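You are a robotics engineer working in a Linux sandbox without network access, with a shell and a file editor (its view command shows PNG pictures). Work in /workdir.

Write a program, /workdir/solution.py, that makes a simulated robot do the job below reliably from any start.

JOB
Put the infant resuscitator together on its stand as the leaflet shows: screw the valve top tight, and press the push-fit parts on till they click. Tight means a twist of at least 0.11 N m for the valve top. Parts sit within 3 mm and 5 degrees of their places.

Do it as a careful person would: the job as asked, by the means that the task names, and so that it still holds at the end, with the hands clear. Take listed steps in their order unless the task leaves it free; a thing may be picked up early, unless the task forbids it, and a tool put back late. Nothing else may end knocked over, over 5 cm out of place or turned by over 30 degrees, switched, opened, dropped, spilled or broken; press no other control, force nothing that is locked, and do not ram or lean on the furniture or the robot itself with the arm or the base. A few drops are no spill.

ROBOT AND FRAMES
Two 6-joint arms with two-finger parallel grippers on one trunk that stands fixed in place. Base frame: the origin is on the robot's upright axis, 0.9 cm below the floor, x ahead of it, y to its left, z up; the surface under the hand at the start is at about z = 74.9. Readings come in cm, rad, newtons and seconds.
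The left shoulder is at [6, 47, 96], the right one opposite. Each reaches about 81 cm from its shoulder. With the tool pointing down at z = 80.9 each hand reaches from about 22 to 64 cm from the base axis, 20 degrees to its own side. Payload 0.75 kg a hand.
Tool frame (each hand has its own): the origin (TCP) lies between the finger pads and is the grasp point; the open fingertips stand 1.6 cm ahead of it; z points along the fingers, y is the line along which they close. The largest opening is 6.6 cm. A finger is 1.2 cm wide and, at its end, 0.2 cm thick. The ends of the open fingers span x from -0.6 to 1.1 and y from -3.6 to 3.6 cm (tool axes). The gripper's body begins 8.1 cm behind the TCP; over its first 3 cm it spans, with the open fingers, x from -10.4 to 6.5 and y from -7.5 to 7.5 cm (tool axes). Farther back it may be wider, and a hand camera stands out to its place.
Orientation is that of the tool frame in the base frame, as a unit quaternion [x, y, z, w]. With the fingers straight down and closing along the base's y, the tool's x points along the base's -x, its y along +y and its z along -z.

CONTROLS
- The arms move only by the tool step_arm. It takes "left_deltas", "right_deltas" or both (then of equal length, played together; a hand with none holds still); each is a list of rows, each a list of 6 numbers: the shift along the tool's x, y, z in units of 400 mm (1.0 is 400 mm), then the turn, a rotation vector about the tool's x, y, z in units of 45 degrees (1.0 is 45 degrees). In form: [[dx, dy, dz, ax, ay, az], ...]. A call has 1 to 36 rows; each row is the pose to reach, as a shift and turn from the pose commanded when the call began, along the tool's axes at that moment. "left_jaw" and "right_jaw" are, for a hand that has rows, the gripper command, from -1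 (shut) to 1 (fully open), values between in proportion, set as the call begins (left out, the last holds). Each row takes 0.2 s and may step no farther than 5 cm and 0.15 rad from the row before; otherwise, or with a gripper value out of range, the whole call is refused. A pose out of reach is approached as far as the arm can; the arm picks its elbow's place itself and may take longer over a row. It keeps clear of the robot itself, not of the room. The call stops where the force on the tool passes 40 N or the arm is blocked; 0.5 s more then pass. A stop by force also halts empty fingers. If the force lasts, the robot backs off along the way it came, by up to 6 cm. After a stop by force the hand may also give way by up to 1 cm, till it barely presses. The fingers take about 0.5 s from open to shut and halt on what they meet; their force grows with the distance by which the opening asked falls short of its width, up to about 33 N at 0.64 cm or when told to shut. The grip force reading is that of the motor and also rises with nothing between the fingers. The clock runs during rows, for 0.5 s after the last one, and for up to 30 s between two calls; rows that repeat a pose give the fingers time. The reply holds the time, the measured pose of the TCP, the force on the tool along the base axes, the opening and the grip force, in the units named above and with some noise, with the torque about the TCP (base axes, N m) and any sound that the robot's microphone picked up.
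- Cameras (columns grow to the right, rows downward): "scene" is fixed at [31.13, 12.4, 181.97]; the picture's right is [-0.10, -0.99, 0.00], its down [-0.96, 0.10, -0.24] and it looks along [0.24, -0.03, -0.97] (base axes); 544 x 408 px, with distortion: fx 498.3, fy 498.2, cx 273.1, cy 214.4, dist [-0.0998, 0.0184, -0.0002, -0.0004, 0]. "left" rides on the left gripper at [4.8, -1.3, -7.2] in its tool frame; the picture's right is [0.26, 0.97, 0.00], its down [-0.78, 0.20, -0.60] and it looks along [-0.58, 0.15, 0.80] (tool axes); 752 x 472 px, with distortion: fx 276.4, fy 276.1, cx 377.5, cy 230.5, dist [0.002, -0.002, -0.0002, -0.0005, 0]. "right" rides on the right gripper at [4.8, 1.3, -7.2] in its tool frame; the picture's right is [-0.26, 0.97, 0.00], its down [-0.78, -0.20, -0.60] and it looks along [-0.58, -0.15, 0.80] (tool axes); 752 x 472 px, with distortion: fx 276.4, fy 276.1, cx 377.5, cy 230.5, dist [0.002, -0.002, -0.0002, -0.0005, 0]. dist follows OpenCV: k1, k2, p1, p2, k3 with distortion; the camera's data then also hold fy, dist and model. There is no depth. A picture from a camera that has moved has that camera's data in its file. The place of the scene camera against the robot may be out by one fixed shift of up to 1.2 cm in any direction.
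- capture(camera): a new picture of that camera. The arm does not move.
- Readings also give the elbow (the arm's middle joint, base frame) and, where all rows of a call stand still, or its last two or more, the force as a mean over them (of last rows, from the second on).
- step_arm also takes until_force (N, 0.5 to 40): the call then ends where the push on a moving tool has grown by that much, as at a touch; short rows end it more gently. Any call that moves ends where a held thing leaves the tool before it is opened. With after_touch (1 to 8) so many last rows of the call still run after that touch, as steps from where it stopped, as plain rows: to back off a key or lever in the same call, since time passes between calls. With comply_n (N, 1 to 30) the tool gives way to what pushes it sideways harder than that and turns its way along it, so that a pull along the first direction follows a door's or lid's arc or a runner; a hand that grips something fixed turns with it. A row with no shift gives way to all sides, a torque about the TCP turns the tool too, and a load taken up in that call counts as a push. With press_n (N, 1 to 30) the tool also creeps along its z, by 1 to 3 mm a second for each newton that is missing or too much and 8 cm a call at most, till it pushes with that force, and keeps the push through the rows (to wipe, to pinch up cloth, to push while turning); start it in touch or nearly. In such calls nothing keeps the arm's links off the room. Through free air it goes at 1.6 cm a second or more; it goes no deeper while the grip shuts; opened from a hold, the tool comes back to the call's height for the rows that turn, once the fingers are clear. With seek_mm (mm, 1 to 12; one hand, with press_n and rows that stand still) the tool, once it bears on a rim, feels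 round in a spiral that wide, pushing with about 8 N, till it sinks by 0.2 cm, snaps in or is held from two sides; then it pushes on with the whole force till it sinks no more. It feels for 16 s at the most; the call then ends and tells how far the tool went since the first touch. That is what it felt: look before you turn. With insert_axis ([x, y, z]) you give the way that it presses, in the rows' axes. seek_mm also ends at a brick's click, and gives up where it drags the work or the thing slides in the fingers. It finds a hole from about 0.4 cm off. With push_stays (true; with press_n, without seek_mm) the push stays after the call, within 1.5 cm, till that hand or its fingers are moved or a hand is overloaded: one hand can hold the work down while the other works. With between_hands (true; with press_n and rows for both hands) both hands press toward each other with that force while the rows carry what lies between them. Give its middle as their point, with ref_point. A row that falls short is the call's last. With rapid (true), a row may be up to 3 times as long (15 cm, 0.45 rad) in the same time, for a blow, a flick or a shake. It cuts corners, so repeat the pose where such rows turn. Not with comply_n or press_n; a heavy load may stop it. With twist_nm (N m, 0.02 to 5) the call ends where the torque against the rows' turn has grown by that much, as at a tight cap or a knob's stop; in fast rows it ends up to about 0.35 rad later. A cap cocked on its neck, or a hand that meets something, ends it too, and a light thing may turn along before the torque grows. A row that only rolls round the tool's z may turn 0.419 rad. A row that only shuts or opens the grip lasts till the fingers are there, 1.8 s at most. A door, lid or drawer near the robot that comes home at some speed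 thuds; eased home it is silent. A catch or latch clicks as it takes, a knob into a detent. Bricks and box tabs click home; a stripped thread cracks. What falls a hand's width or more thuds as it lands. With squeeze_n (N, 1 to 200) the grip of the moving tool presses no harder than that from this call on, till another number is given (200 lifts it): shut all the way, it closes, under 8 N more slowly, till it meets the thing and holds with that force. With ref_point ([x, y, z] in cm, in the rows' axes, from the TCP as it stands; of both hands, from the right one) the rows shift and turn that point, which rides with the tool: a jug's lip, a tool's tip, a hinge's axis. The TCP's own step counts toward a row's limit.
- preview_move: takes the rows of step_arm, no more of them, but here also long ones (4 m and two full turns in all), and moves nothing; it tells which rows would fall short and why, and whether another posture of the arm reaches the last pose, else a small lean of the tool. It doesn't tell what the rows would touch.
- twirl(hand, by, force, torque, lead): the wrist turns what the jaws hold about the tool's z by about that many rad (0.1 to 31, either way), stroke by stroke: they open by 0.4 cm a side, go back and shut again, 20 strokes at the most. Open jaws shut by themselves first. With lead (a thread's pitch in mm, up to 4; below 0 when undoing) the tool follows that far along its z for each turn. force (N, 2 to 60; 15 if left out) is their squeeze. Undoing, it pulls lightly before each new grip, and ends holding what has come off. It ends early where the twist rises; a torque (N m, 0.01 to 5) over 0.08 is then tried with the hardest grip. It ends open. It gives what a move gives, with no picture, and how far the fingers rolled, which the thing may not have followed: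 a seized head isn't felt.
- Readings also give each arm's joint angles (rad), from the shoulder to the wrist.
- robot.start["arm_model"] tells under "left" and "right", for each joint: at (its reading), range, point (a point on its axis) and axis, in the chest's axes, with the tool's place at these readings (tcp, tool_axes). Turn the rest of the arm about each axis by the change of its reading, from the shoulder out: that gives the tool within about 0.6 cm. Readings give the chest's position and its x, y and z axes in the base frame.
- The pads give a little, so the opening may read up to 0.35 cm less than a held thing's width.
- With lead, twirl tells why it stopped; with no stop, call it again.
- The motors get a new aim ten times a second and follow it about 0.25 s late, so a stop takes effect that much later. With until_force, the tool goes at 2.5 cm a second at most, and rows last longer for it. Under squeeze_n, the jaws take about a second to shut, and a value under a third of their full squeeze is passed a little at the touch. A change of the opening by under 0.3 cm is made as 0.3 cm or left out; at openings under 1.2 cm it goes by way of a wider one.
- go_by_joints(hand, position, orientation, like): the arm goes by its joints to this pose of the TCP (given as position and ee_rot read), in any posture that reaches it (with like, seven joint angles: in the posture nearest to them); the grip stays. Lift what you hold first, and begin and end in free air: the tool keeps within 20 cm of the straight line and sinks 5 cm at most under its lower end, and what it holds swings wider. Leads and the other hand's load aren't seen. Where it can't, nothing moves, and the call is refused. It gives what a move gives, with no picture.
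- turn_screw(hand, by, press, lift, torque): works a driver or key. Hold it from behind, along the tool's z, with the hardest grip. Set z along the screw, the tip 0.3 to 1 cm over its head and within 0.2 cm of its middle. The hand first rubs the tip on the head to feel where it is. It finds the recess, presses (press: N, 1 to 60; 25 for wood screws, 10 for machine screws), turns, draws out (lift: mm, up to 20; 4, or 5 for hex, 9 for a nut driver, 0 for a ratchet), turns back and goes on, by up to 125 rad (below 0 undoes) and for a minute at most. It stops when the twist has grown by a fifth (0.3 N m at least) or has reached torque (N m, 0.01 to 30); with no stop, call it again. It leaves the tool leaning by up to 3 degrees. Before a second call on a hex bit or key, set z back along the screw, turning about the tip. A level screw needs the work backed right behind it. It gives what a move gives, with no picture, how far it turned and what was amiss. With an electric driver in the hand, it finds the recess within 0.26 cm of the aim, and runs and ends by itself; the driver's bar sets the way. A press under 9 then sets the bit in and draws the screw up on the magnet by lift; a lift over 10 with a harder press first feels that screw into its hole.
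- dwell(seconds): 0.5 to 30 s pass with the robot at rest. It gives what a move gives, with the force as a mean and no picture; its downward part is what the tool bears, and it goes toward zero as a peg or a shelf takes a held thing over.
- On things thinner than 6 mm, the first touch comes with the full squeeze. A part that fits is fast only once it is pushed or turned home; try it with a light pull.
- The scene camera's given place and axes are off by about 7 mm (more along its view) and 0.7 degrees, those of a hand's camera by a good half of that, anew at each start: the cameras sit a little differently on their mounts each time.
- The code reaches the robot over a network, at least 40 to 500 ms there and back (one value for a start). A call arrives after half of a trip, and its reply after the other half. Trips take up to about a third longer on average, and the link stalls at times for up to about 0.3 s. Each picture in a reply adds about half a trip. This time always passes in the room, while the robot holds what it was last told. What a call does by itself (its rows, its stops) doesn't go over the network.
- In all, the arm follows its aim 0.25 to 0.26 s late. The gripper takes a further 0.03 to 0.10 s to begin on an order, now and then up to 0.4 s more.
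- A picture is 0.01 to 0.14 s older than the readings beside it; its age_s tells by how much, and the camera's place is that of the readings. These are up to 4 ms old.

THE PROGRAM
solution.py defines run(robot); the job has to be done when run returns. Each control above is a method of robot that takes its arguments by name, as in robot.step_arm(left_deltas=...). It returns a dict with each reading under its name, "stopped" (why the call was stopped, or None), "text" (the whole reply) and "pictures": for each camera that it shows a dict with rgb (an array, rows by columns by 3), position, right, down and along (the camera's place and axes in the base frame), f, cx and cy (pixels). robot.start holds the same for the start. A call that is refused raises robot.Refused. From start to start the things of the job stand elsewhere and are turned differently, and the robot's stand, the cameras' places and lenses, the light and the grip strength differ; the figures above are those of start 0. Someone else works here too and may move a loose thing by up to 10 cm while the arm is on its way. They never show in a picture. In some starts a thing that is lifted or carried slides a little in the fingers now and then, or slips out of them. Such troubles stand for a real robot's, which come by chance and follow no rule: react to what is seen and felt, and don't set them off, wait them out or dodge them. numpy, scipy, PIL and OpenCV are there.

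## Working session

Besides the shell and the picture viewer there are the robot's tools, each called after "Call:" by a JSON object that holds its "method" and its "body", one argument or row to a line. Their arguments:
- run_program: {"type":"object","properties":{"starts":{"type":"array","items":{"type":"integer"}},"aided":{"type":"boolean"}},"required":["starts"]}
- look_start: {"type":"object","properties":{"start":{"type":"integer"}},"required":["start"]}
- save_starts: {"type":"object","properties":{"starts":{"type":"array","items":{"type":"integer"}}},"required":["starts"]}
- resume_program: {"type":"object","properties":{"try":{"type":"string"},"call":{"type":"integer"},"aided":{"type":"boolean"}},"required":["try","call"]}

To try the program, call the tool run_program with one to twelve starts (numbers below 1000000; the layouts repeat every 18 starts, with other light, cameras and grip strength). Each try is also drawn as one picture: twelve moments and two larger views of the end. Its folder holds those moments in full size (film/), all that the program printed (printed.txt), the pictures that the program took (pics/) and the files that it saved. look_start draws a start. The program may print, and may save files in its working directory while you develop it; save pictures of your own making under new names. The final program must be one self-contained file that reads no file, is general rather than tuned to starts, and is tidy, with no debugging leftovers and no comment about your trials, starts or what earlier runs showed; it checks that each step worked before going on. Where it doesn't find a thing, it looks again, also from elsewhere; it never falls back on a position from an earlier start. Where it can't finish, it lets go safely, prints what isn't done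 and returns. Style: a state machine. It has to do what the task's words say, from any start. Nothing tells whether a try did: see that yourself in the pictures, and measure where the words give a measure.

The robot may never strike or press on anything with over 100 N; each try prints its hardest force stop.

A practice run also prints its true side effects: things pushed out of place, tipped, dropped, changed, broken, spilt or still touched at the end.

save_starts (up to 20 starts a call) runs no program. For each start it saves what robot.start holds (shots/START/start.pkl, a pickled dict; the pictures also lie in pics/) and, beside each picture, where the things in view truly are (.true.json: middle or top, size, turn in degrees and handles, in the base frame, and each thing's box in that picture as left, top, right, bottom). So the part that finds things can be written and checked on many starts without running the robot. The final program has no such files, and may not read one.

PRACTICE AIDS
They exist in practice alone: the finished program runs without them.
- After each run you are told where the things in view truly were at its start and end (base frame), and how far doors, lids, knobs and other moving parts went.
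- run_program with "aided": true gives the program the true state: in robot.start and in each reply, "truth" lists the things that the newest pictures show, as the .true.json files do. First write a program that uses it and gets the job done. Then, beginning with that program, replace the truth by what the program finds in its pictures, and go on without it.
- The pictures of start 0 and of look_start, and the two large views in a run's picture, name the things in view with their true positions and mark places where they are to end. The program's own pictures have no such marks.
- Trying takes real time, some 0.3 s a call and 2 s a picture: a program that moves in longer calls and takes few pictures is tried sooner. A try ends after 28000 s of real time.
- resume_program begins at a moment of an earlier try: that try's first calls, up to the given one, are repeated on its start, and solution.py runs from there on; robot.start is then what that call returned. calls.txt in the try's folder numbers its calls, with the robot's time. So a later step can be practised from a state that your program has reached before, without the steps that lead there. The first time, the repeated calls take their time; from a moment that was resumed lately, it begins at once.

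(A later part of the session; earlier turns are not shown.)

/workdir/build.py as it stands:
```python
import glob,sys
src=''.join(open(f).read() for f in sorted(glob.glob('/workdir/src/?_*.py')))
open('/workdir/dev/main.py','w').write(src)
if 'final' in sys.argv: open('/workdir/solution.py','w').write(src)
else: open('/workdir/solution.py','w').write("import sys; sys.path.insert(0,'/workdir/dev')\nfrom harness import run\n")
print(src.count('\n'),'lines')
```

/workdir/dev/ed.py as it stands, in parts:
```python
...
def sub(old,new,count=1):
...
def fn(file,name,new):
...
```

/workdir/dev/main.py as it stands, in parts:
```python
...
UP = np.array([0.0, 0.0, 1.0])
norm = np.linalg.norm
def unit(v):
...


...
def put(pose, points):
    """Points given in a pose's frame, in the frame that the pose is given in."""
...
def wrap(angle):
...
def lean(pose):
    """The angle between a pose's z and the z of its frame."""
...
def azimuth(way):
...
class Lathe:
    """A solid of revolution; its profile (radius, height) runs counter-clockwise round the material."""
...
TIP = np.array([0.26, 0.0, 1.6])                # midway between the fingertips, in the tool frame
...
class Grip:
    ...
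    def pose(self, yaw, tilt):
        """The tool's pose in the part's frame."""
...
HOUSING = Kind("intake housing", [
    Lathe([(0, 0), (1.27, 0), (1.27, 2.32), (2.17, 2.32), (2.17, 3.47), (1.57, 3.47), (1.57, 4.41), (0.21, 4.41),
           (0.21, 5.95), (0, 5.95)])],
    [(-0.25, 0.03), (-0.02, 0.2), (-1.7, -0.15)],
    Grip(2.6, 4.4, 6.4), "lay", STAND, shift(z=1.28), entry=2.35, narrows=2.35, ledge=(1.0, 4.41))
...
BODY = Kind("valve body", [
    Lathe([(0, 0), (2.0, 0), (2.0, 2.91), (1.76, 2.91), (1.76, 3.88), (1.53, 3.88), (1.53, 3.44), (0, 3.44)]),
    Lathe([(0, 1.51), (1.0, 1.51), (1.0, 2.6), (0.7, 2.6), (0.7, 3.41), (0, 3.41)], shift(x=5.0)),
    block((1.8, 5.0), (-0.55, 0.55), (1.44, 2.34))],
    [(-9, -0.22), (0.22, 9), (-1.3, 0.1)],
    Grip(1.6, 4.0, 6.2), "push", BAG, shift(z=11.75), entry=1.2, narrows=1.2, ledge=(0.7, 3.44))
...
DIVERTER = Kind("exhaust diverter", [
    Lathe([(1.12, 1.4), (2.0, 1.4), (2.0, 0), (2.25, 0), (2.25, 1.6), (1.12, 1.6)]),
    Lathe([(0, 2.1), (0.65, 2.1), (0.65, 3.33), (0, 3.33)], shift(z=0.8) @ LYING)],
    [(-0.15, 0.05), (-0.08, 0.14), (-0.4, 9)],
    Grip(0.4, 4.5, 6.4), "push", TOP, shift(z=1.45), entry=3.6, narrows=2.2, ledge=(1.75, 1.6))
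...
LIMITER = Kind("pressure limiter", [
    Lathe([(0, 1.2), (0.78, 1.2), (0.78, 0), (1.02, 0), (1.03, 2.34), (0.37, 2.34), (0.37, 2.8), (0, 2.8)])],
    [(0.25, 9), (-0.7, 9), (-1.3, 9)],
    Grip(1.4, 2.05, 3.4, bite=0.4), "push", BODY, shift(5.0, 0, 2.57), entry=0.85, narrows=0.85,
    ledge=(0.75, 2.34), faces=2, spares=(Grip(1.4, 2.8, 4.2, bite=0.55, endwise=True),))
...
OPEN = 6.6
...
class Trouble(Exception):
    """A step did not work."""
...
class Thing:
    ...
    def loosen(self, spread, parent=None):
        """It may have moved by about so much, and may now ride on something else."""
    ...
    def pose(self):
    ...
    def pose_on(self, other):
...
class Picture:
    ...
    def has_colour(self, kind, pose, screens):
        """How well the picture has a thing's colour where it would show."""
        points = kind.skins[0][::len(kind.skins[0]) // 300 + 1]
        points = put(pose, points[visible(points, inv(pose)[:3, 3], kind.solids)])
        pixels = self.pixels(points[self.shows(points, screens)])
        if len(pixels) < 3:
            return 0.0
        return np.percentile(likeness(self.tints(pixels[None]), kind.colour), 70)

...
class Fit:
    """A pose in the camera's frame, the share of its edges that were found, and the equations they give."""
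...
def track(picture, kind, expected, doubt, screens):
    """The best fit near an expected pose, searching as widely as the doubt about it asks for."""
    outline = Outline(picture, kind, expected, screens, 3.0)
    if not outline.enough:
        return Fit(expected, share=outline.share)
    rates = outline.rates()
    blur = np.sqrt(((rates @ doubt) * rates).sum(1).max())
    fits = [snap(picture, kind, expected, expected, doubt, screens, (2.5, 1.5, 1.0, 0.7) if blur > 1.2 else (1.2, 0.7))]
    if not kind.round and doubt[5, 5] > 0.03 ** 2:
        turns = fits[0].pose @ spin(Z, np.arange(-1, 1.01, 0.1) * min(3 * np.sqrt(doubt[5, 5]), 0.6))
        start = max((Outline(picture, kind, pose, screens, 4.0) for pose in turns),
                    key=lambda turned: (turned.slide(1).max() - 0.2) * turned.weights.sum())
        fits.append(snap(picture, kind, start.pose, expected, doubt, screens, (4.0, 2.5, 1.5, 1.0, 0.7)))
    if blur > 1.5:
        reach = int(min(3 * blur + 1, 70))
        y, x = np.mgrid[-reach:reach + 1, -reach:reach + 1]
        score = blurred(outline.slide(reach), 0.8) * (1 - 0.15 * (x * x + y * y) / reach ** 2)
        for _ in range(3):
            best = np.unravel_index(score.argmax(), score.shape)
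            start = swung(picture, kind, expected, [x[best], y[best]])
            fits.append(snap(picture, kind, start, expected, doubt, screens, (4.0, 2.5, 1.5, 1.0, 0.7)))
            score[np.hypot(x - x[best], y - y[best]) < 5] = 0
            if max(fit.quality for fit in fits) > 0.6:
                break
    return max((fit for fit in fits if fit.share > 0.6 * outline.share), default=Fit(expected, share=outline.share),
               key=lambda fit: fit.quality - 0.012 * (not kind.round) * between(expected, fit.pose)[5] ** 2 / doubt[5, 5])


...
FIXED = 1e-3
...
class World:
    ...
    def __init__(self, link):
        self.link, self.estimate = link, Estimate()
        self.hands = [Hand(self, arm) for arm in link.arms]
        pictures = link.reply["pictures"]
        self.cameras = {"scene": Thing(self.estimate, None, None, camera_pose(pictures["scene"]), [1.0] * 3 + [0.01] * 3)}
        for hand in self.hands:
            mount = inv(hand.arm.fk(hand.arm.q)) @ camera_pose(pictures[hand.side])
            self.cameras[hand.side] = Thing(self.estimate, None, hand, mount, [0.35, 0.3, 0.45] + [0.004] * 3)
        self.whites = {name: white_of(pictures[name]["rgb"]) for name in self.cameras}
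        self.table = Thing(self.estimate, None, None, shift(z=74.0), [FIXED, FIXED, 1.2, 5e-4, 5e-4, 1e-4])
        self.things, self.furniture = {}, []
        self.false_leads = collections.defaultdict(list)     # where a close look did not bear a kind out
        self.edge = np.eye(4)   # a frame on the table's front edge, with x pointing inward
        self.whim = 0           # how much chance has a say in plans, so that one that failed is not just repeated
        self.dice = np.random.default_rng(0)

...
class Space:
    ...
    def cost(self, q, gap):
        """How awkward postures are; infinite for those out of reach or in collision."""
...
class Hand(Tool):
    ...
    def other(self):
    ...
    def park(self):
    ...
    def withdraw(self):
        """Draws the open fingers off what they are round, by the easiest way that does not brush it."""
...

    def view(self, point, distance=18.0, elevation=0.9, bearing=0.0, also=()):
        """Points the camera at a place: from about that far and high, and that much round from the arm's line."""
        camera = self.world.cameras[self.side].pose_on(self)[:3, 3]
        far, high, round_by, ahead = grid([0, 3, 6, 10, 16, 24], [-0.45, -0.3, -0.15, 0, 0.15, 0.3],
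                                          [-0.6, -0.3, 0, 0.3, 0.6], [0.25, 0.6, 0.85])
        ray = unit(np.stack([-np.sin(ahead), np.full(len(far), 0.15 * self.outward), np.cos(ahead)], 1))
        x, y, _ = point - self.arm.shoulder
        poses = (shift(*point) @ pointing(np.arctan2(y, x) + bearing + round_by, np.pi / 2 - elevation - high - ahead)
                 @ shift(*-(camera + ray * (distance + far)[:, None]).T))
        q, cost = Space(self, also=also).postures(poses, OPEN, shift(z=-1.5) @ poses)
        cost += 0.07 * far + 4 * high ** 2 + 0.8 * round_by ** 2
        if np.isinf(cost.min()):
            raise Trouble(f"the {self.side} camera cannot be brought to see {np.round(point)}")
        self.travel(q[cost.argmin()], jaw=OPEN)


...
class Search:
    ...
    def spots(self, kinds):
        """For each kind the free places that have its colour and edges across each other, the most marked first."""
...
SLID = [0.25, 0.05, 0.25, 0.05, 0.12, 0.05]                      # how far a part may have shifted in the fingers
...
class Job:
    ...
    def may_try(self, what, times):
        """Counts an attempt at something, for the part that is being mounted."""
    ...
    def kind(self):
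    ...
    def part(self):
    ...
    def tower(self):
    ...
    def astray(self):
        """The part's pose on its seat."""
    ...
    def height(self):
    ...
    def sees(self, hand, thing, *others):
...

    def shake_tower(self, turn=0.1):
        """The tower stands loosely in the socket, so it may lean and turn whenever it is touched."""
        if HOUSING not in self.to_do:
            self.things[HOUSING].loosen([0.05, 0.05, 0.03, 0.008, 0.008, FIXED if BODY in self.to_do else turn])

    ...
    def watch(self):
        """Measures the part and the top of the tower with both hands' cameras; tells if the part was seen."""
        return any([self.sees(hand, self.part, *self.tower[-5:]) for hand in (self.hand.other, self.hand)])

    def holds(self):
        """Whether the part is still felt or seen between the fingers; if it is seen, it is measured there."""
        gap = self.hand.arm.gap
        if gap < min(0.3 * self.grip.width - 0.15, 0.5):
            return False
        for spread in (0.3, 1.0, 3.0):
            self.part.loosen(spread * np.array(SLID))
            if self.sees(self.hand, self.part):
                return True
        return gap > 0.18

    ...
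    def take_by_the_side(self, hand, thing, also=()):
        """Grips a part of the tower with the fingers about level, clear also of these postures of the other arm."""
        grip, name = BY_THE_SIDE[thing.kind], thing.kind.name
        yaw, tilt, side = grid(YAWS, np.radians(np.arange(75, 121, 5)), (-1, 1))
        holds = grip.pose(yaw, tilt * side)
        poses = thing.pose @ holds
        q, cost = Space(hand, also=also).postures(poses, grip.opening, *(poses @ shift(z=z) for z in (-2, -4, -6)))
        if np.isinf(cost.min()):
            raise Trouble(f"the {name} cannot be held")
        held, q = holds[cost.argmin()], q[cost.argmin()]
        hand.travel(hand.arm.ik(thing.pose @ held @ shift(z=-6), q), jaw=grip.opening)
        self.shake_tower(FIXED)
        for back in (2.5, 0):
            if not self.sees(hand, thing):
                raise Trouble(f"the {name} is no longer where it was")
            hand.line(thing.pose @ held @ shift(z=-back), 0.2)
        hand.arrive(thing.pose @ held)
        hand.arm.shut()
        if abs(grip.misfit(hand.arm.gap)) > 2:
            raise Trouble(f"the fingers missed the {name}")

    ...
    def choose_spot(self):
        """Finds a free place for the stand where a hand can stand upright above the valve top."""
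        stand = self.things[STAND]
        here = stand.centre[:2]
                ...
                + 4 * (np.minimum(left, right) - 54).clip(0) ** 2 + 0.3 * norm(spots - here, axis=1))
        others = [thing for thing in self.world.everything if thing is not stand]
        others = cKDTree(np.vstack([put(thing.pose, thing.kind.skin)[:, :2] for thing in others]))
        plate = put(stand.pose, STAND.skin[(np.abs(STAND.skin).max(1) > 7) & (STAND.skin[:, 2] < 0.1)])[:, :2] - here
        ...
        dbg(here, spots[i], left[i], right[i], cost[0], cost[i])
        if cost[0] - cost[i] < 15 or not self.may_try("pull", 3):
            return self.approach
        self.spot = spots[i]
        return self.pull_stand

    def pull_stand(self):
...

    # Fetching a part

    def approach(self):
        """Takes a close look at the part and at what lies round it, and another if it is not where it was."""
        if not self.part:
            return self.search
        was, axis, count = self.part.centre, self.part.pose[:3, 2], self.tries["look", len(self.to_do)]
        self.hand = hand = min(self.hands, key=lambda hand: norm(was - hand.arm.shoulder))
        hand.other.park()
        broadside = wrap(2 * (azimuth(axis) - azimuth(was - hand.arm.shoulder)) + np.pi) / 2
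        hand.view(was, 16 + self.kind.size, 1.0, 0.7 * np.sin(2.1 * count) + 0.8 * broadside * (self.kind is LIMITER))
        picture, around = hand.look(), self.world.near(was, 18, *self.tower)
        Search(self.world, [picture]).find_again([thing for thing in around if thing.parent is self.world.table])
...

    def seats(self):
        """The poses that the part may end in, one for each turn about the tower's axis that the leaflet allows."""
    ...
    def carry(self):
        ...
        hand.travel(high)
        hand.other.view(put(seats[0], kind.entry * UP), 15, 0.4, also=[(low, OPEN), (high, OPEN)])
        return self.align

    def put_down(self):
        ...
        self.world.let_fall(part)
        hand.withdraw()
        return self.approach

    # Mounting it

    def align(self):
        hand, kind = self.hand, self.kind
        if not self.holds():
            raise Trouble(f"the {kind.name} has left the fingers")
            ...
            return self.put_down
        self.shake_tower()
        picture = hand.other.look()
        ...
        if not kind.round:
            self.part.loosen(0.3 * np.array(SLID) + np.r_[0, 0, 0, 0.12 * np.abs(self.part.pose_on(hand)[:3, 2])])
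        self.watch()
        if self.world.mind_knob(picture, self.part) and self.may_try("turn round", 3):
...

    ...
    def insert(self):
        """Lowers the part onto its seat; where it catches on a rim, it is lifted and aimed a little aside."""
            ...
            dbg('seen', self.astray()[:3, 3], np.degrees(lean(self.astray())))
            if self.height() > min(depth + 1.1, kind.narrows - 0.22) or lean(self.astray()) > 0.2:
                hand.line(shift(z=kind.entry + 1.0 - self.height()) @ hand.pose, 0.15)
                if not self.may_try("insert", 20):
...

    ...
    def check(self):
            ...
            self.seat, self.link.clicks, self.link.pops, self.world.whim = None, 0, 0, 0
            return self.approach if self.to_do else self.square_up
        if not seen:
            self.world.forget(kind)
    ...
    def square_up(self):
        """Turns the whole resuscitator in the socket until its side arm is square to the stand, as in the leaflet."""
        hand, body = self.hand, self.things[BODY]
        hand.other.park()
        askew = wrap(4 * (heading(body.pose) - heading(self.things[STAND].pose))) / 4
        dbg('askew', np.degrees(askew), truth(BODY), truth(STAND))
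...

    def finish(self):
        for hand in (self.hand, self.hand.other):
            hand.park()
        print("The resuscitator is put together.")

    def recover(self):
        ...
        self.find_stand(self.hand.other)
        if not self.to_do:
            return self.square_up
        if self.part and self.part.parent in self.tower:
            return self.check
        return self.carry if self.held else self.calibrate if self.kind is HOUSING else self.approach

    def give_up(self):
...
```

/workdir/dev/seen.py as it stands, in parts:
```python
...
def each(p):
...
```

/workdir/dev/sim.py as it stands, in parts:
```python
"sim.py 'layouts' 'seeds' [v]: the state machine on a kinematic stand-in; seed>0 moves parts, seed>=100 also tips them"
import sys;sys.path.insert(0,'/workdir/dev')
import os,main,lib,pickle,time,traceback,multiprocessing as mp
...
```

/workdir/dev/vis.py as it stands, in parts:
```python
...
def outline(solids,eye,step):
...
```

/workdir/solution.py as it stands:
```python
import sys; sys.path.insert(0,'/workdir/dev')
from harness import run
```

```bash
cd /workdir; cat > /tmp/e4.py <<'EOF'
import sys;sys.path.insert(0,'/workdir/dev')
from ed import *
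sub('Lathe([(0, 2.1), (0.65, 2.1), (0.65, 3.33), (0, 3.33)], shift','Lathe([(0.52, 2.1), (0.65, 2.1), (0.65, 3.33), (0.52, 3.33)], shift')
sub('''        points = kind.skins[0][::len(kind.skins[0]) // 300 + 1]
''','''        points = kind.skin if kind.fit else kind.skins[0]
        points = points[::len(points) // 300 + 1]
''')
sub('''    return max((fit for fit in fits if fit.share > 0.6 * outline.share), default=Fit(expected, share=outline.share),
''','''    fits = [fit for fit in fits if fit.share > (0.3 if fit is fits[0] else 0.6) * outline.share]
    return max(fits, default=Fit(expected, share=outline.share),
''')
fn('h','shake_tower','''
    def shake_tower(self, turn=0.012):
        """The tower stands loosely in the socket, so it may lean when it is touched, and turn by its side arm."""
        if HOUSING not in self.to_do:
            turn = FIXED if BODY in self.to_do else max(turn, 0.04 * (self.kind is LIMITER))
            self.things[HOUSING].loosen([0.05, 0.05, 0.03, 0.008, 0.008, turn])
''')
sub('self.shake_tower(FIXED)','self.shake_tower()',2)
sub('*self.tower[-5:])','*self.tower[-6:])')
sub('''            if self.sees(self.hand, self.part):
                return True
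''','''            if self.sees(self.hand, self.part):
                return norm(self.part.centre - put(self.hand.pose, TIP)) < self.kind.size + 0.7
''')
sub('''            self.part.loosen(0.3 * np.array(SLID) + np.r_[0, 0, 0, 0.12 * np.abs(self.part.pose_on(hand)[:3, 2])])
''','''            self.part.loosen(0.3 * np.array(SLID) + np.r_[0, 0, 0, 0.1 * np.abs(self.part.pose_on(hand)[:3, 2])])
            eyes = unit([self.world.cameras[each.side].pose_on(self.part)[:3, 3] for each in self.hands])
            self.sees(self.hands[np.abs(eyes[:, 1]).argmin()], self.part)
''')
sub('''    def align(self):
''','''    def align(self):
        """Brings the part right over its seat; its turn is taken from the camera that sees it most nearly end on."""
''')
sub('''            if self.height() > min(depth + 1.1, kind.narrows - 0.22) or lean(self.astray()) > 0.2:
''','''            caught = self.height() > min(depth + 1.1, kind.narrows - 0.22)
            if caught or norm(self.astray()[:2, 3]) > 0.7 or lean(self.astray()) > 0.2:
''')
sub('''            return self.approach if self.to_do else self.square_up
''','''            return self.sight_side_arm if self.kind in (DIVERTER, LIMITER, None) else self.approach
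''')
sub('''    # Fetching a part
''','''    # Fetching a part

    def sight_side_arm(self):
        """Looks how the tower is turned, since the next step goes by the valve body's side arm."""
        body, (left, right) = self.things[BODY], self.hands
        left.park()
        right.view(body.centre, 18, 0.6)
        self.shake_tower(0.08)
        if not self.sees(right, body, *self.tower):
            raise Trouble("the valve body is no longer where it was")
        return self.approach if self.to_do else self.square_up
''')
sub('''        hand, body = self.hand, self.things[BODY]
        hand.other.park()
        askew =''','''        hand, body = self.hands[1], self.things[BODY]
        askew =''')
sub('''        hand.withdraw()
        hand.view(body.centre, 18, 0.6)
        self.sees(hand, *self.tower)
        return self.square_up
''','''        hand.withdraw()
        return self.sight_side_arm
''')
sub('''        for hand in (self.hand, self.hand.other):
            hand.park()
''','''        for hand in self.hands:
            hand.park()
''')
sub('''        if not self.to_do:
            return self.square_up
''','''        if not self.to_do:
            return self.sight_side_arm
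''')
sub('''        broadside = wrap(2 * (azimuth(axis) - azimuth(was - hand.arm.shoulder)) + np.pi) / 2
        hand.view(was, 16 + self.kind.size, 1.0, 0.7 * np.sin(2.1 * count) + 0.8 * broadside * (self.kind is LIMITER))
''','''        bearing = 0.7 * np.sin(2.1 * count) + 0.8 * hand.broadside(was, axis) * (self.kind is LIMITER)
        hand.view(was, 16 + self.kind.size, 1.0, bearing)
''')
sub('''        hand.other.view(put(seats[0], kind.entry * UP), 15, 0.4, also=[(low, OPEN), (high, OPEN)])
''','''        entry = put(seats[0], kind.entry * UP)
        bearing = 0.7 * hand.other.broadside(entry, self.things[BODY].pose[:3, 0]) if kind is LIMITER else 0.0
        hand.other.view(entry, 15, 0.4, bearing, [(low, OPEN), (high, OPEN)])
''')
sub('''    def view(self, point, distance=18.0''','''    def broadside(self, point, way):
        """How far round from the arm's line something at this place that points this way is seen from the side."""
        return wrap(2 * (azimuth(way) - azimuth(point - self.arm.shoulder)) + np.pi) / 2

    def view(self, point, distance=18.0''')
# stand moved while the housing is held
sub('''        if cost[0] - cost[i] < 15 or not self.may_try("pull", 3):
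            return self.approach
        self.spot = spots[i]
        return self.pull_stand
''','''        if cost[0] - cost[i] < 15 or not self.may_try("pull", 4):
            return self.carry if self.held else self.approach
        self.spot = spots[i]
        return self.put_down if self.held else self.pull_stand
''')
sub('''        others = [thing for thing in self.world.everything if thing is not stand]
''','''        others = [thing for thing in self.world.everything if thing is not stand and thing.parent is stand.parent]
''')
sub('''        hand.withdraw()
        return self.approach
''','''        hand.withdraw()
        return self.choose_spot if self.kind is HOUSING else self.approach
''')
sub('''        return self.carry if self.held else self.calibrate if self.kind is HOUSING else self.approach
''','''        if self.kind is HOUSING:
            return self.choose_spot if self.held else self.calibrate
        return self.carry if self.held else self.approach
''')
EOF
python /tmp/e4.py; python build.py; cat dev/sim.py | head -90
```

```text
2377 lines
"sim.py 'layouts' 'seeds' [v]: the state machine on a kinematic stand-in; seed>0 moves parts, seed>=100 also tips them"
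import sys;sys.path.insert(0,'/workdir/dev')
import os,main,lib,pickle,time,traceback,multiprocessing as mp
from main import *
np.set_printoptions(precision=2,suppress=True,linewidth=220)
KINDS={k.name:k for k in vars(main).values() if isinstance(k,Kind)}
S=pickle.load(open('/workdir/runs/026_start36/log.pkl','rb'))[3]
for p in S['pictures'].values():p['rgb']=lib.rgb(p).astype(np.float32)
V='v' in sys.argv
class G:pass
main.dbg=lambda *a:(a[0] is not None and isinstance(a[0],str) and a[0]=='way' and G.notes.append('way%s:%s'%(a[1:],G.state)),V and print('    dbg',*a));main.truth=lambda k:''
main.print=lambda *a:(G.out.append(a[0]),V and print(*a))
class R:
    start=S;Refused=KeyError
    def __init__(s):s.k=Link(s);s.o=dict(S,pictures={});s.n=0
    def capture(s,camera):return dict(pictures={camera:S['pictures'][camera]})
    def go_by_joints(s,hand,**kw):
        for a in s.k.arms:
            if a.side==hand:a.aim=a.q+a.sag(a.q)
        return dict(s.o)
    def dwell(s,**kw):return dict(s.o)
    def step_arm(s,**kw):
        s.n+=1;j=G.job;heard=''
        for a in s.k.arms:
            T=a.fk(a.aim);last=T
            for r in kw.get(a.side+'_deltas',[]):
                P=T@change(np.array(r)*np.repeat([40,np.pi/4],3));d=between(last,P);last=P;assert norm(d[:3])<5 and norm(d[3:])<.15,d
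                a.aim=a.ik(P,a.aim);a.q=np.clip(a.q,a.aim-a.sag(a.aim)-FRICTION,a.aim-a.sag(a.aim)+FRICTION)
                if G.pressing:a.q=G.pressing[a.side]
            if a.side+'_jaw' in kw:
                g=(kw[a.side+'_jaw']+1)*3.3
                s.o[a.side+'_finger_gap']=g or {'hold_body':4,'pull_stand':.5,'square_up':2}.get(G.state) or (lambda g:g.width-g.give)(j.grip if G.state=='pick' else j.kind.grip);s.o[a.side+'_grasp_force']=30*(not g)
            s.o[a.side+'_joint angles']=np.insert(a.q*a.mirror,2,0);s.o[a.side+'_position']=a.fk(a.q)[:3,3]
            s.o[a.side+'_torque']=[0,0,.3*(j.tries['stroke',5]>1)]
        if G.state=='screw':j.part.settle(j.things[BODY],j.seat,[.03]*6)
        if G.pressing and j.kind.fit=='push' and G.state=='press_home':heard='snap'
        return dict(s.o,heard=heard)
_press=Hand.press
def press(s,*a):G.pressing={x.side:x.q.copy() for x in G.r.k.arms};_press(s,*a);G.pressing=None
Hand.press=press
def measure(w,pic,thing,strict=False):
    pose=inv(pic.pose)@thing.pose
    if put(pose,thing.kind.centre)[2]<2:return Fit(pose)
    o=Outline(pic,thing.kind,pose,w.screens(pic,thing),2.);return Fit(pose,.7*(o.enough and o.share>.15),o.share)
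World.measure=measure;World.measure_above=World.mind_knob=lambda *a:False
Job.sees=lambda s,hand,thing,*o:s.world.measure(hand.look(),thing).seen
def new(s,owner,spread,c=0):s.current[owner]=u=Unknown();return u
Estimate.new=new
def find_all(s,parts):
    for k in parts:
        if k not in s.world.things:s.world.note(k,G.poses[k],.1)
Search.find_all=find_all;Search.find_stand=lambda s:None
_post=Space.postures
def postures(s,poses,gap,*way):
    G.plan=(s,poses,gap,way);return _post(s,poses,gap,*way)
Space.postures=postures
def why():
    s,poses,gap,way=G.plan;a=s.hand.arm;best=[]
    for wr in(900,-900):
        q=a.ik(poses,np.array([0,0,0,0,wr,0]));Q=np.array([q]+[a.ik(p,q) for p in way]);ok=(np.minimum(Q-a.low,a.high-Q).min((0,2))>0)&(abs(q[:,3])<2)
        if ok.any():
            c=s.clearance(Q[:,ok],gap)
            for i in c.min(0).argsort()[-int(os.environ.get("N",2)):]:
                q=Q[:,ok][c[:,i].argmin(),i];C,R=s.hand.balls(q,gap,s.load);d,k=s.cloud.query(C);b=(np.minimum(d,C[:,2]-s.world.floor(C))-R).argmin()
                print('   why',s.hand.side,ok.sum(),c[:,i],'ball',put(inv(a.fk(q)),C[b]),'at',s.cloud.data[k[b]],'q',q,'lean %.0f'%np.degrees(np.pi-lean(a.fk(q))))
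def one(a):
    i,seed=a;G.out=[];G.pressing=None;G.r=r=R();G.job=j=Job(r);w=j.world;G.state='survey';t0=time.process_time()
    things,w.edge,table=pickle.load(open(f'/workdir/dev/lay/{i}.pkl','rb'));w.table.settle(None,table,0)
    for n,p in things:w.note(KINDS[n],p,.1)
    rng=np.random.default_rng(a)
    for k in LEAFLET_ORDER if seed else []:
        p=w.things[k].pose;c=w.things[k].centre;w.forget(k);cloud=cKDTree(np.vstack([put(t.pose,np.vstack(t.kind.skins[t.kind is TRAY:]))[:,:2] for t in w.everything]))
        for _ in range(30):
            P=shift(*spin(Z,rng.uniform(0,7))[:2,0]*rng.uniform(0,10))@shift(*c)@spin(Z,rng.uniform(0,7))@shift(*-c)@p;cc=put(P,k.centre)
            if seed>=100:R_=k.rests[rng.integers(len(k.rests))];P=shift(*cc[:2],w.floor(cc))@R_[rng.integers(len(R_))]
            if w.floor(cc)==w.floor(c) and w.inland(cc)>5 and cloud.query(put(P,k.skin)[:,:2])[0].min()>1.2:p=P;break
        w.note(k,p,.1)
    G.poses={k:t.pose for k,t in w.things.items()}
    for h in j.hands:h.arm.follow([h.rest])
    state=j.calibrate;G.notes=notes=[]
    try:
        while state:
            G.state=state.__name__;k=j.kind
            if V:print(G.state,k and k.name,j.hand.side,j.hand.q)
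            if G.state=='put_down':notes.append('pd:'+k.name[-4:])
            if G.state=='recover':
                notes.append('[%s%s]'%(G.out[-1],' %s %s lean %.0f'%(k.name[-4:],j.part.centre[:2].round(),np.degrees(lean(j.part.pose))) if j.part else ''))
                if 'why' in sys.argv and j.tries['recover',len(j.to_do)]==1:why()
                if j.tries['recover',len(j.to_do)]>1:
                    if not k:break
```

```bash
cd /workdir; ls; ls src dev; wc -l src/*
```

```text
build.py
dev
lg
pics
runs
shots
solution.py
src
start0
view
dev:
__pycache__
all.sh
ba.py
cfg.py
cfg0.py
cl.py
col.py
col2.py
dry.py
ed.py
fing.pkl
fing.py
fing2.py
fing3.py
fing4.py
fitshape.py
fm.py
fric.py
ga.py
grips.py
harness.py
hb.py
hb2.py
hb3.py
kinfit.py
kinfit2.py
lag.py
lag2.py
lag3.py
lay
lib.py
lp.py
main.py
mask1.pkl
obs1.pkl
ortho.py
plot.py
q1.py
q10.py
q11.py
q12.py
q13.py
q2.py
q3.py
q4.py
q7.py
q8.py
q9.py
rep.py
replay.py
ring.py
seen.py
shapefit.pkl
shapes0.py
show.py
sim.py
sp.py
spout.py
spout2.py
st.py
surv.py
t1.py
tab.py
tr.py
vis.py
yaw.py
yaw2.py

src:
a_geometry.py
b_parts.py
c_arm.py
d_estimate.py
e_vision.py
f_world.py
g_search.py
h_job.py
   240 src/a_geometry.py
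   155 src/b_parts.py
   200 src/c_arm.py
   208 src/d_estimate.py
   255 src/e_vision.py
   414 src/f_world.py
   226 src/g_search.py
   679 src/h_job.py
  2377 total
```

```bash
cd /workdir; python build.py; cd dev; OMP_NUM_THREADS=1 OPENBLAS_NUM_THREADS=1 timeout 570 python sim.py 'range(18)' '[0]' 2>&1 | tail -60
```

```text
2377 lines
(0, 0) [41.  5.] way(0.8, 0):hold_body pd:rter
(1, 0) [35. -9.] pd:body
(3, 0) [38. -3.] pd:body way(0.8, 0):hold_body
(4, 0) [39. -4.] pd:iter
(5, 0) [36. -6.] [sight_side_arm: the valve body is no longer where it was]
(6, 0) [44. -8.] pd:body
(7, 0) [38.  3.] way(0.8, 0):hold_body pd:iter
(8, 0) [40.  5.] way(0.8, 0):hold_body
(9, 0) [39. -4.] way(0.8, 0):hold_body
(10, 0) [37.  2.] way(0.8, 0):hold_body way(0.8, 15):approach
(12, 0) [38.  2.] way(0.8, 0):approach pd:rter
(13, 0) [44. -8.] [sight_side_arm: the valve body is no longer where it was] [sight_side_arm: the valve body is no longer where it was]
(14, 0) [38.  3.] way(0.8, 15):approach
(17, 0) [40. -4.] way(0.8, 0):carry pd:body way(0.8, 15):hold_body
cpu 35.684343712000015
```

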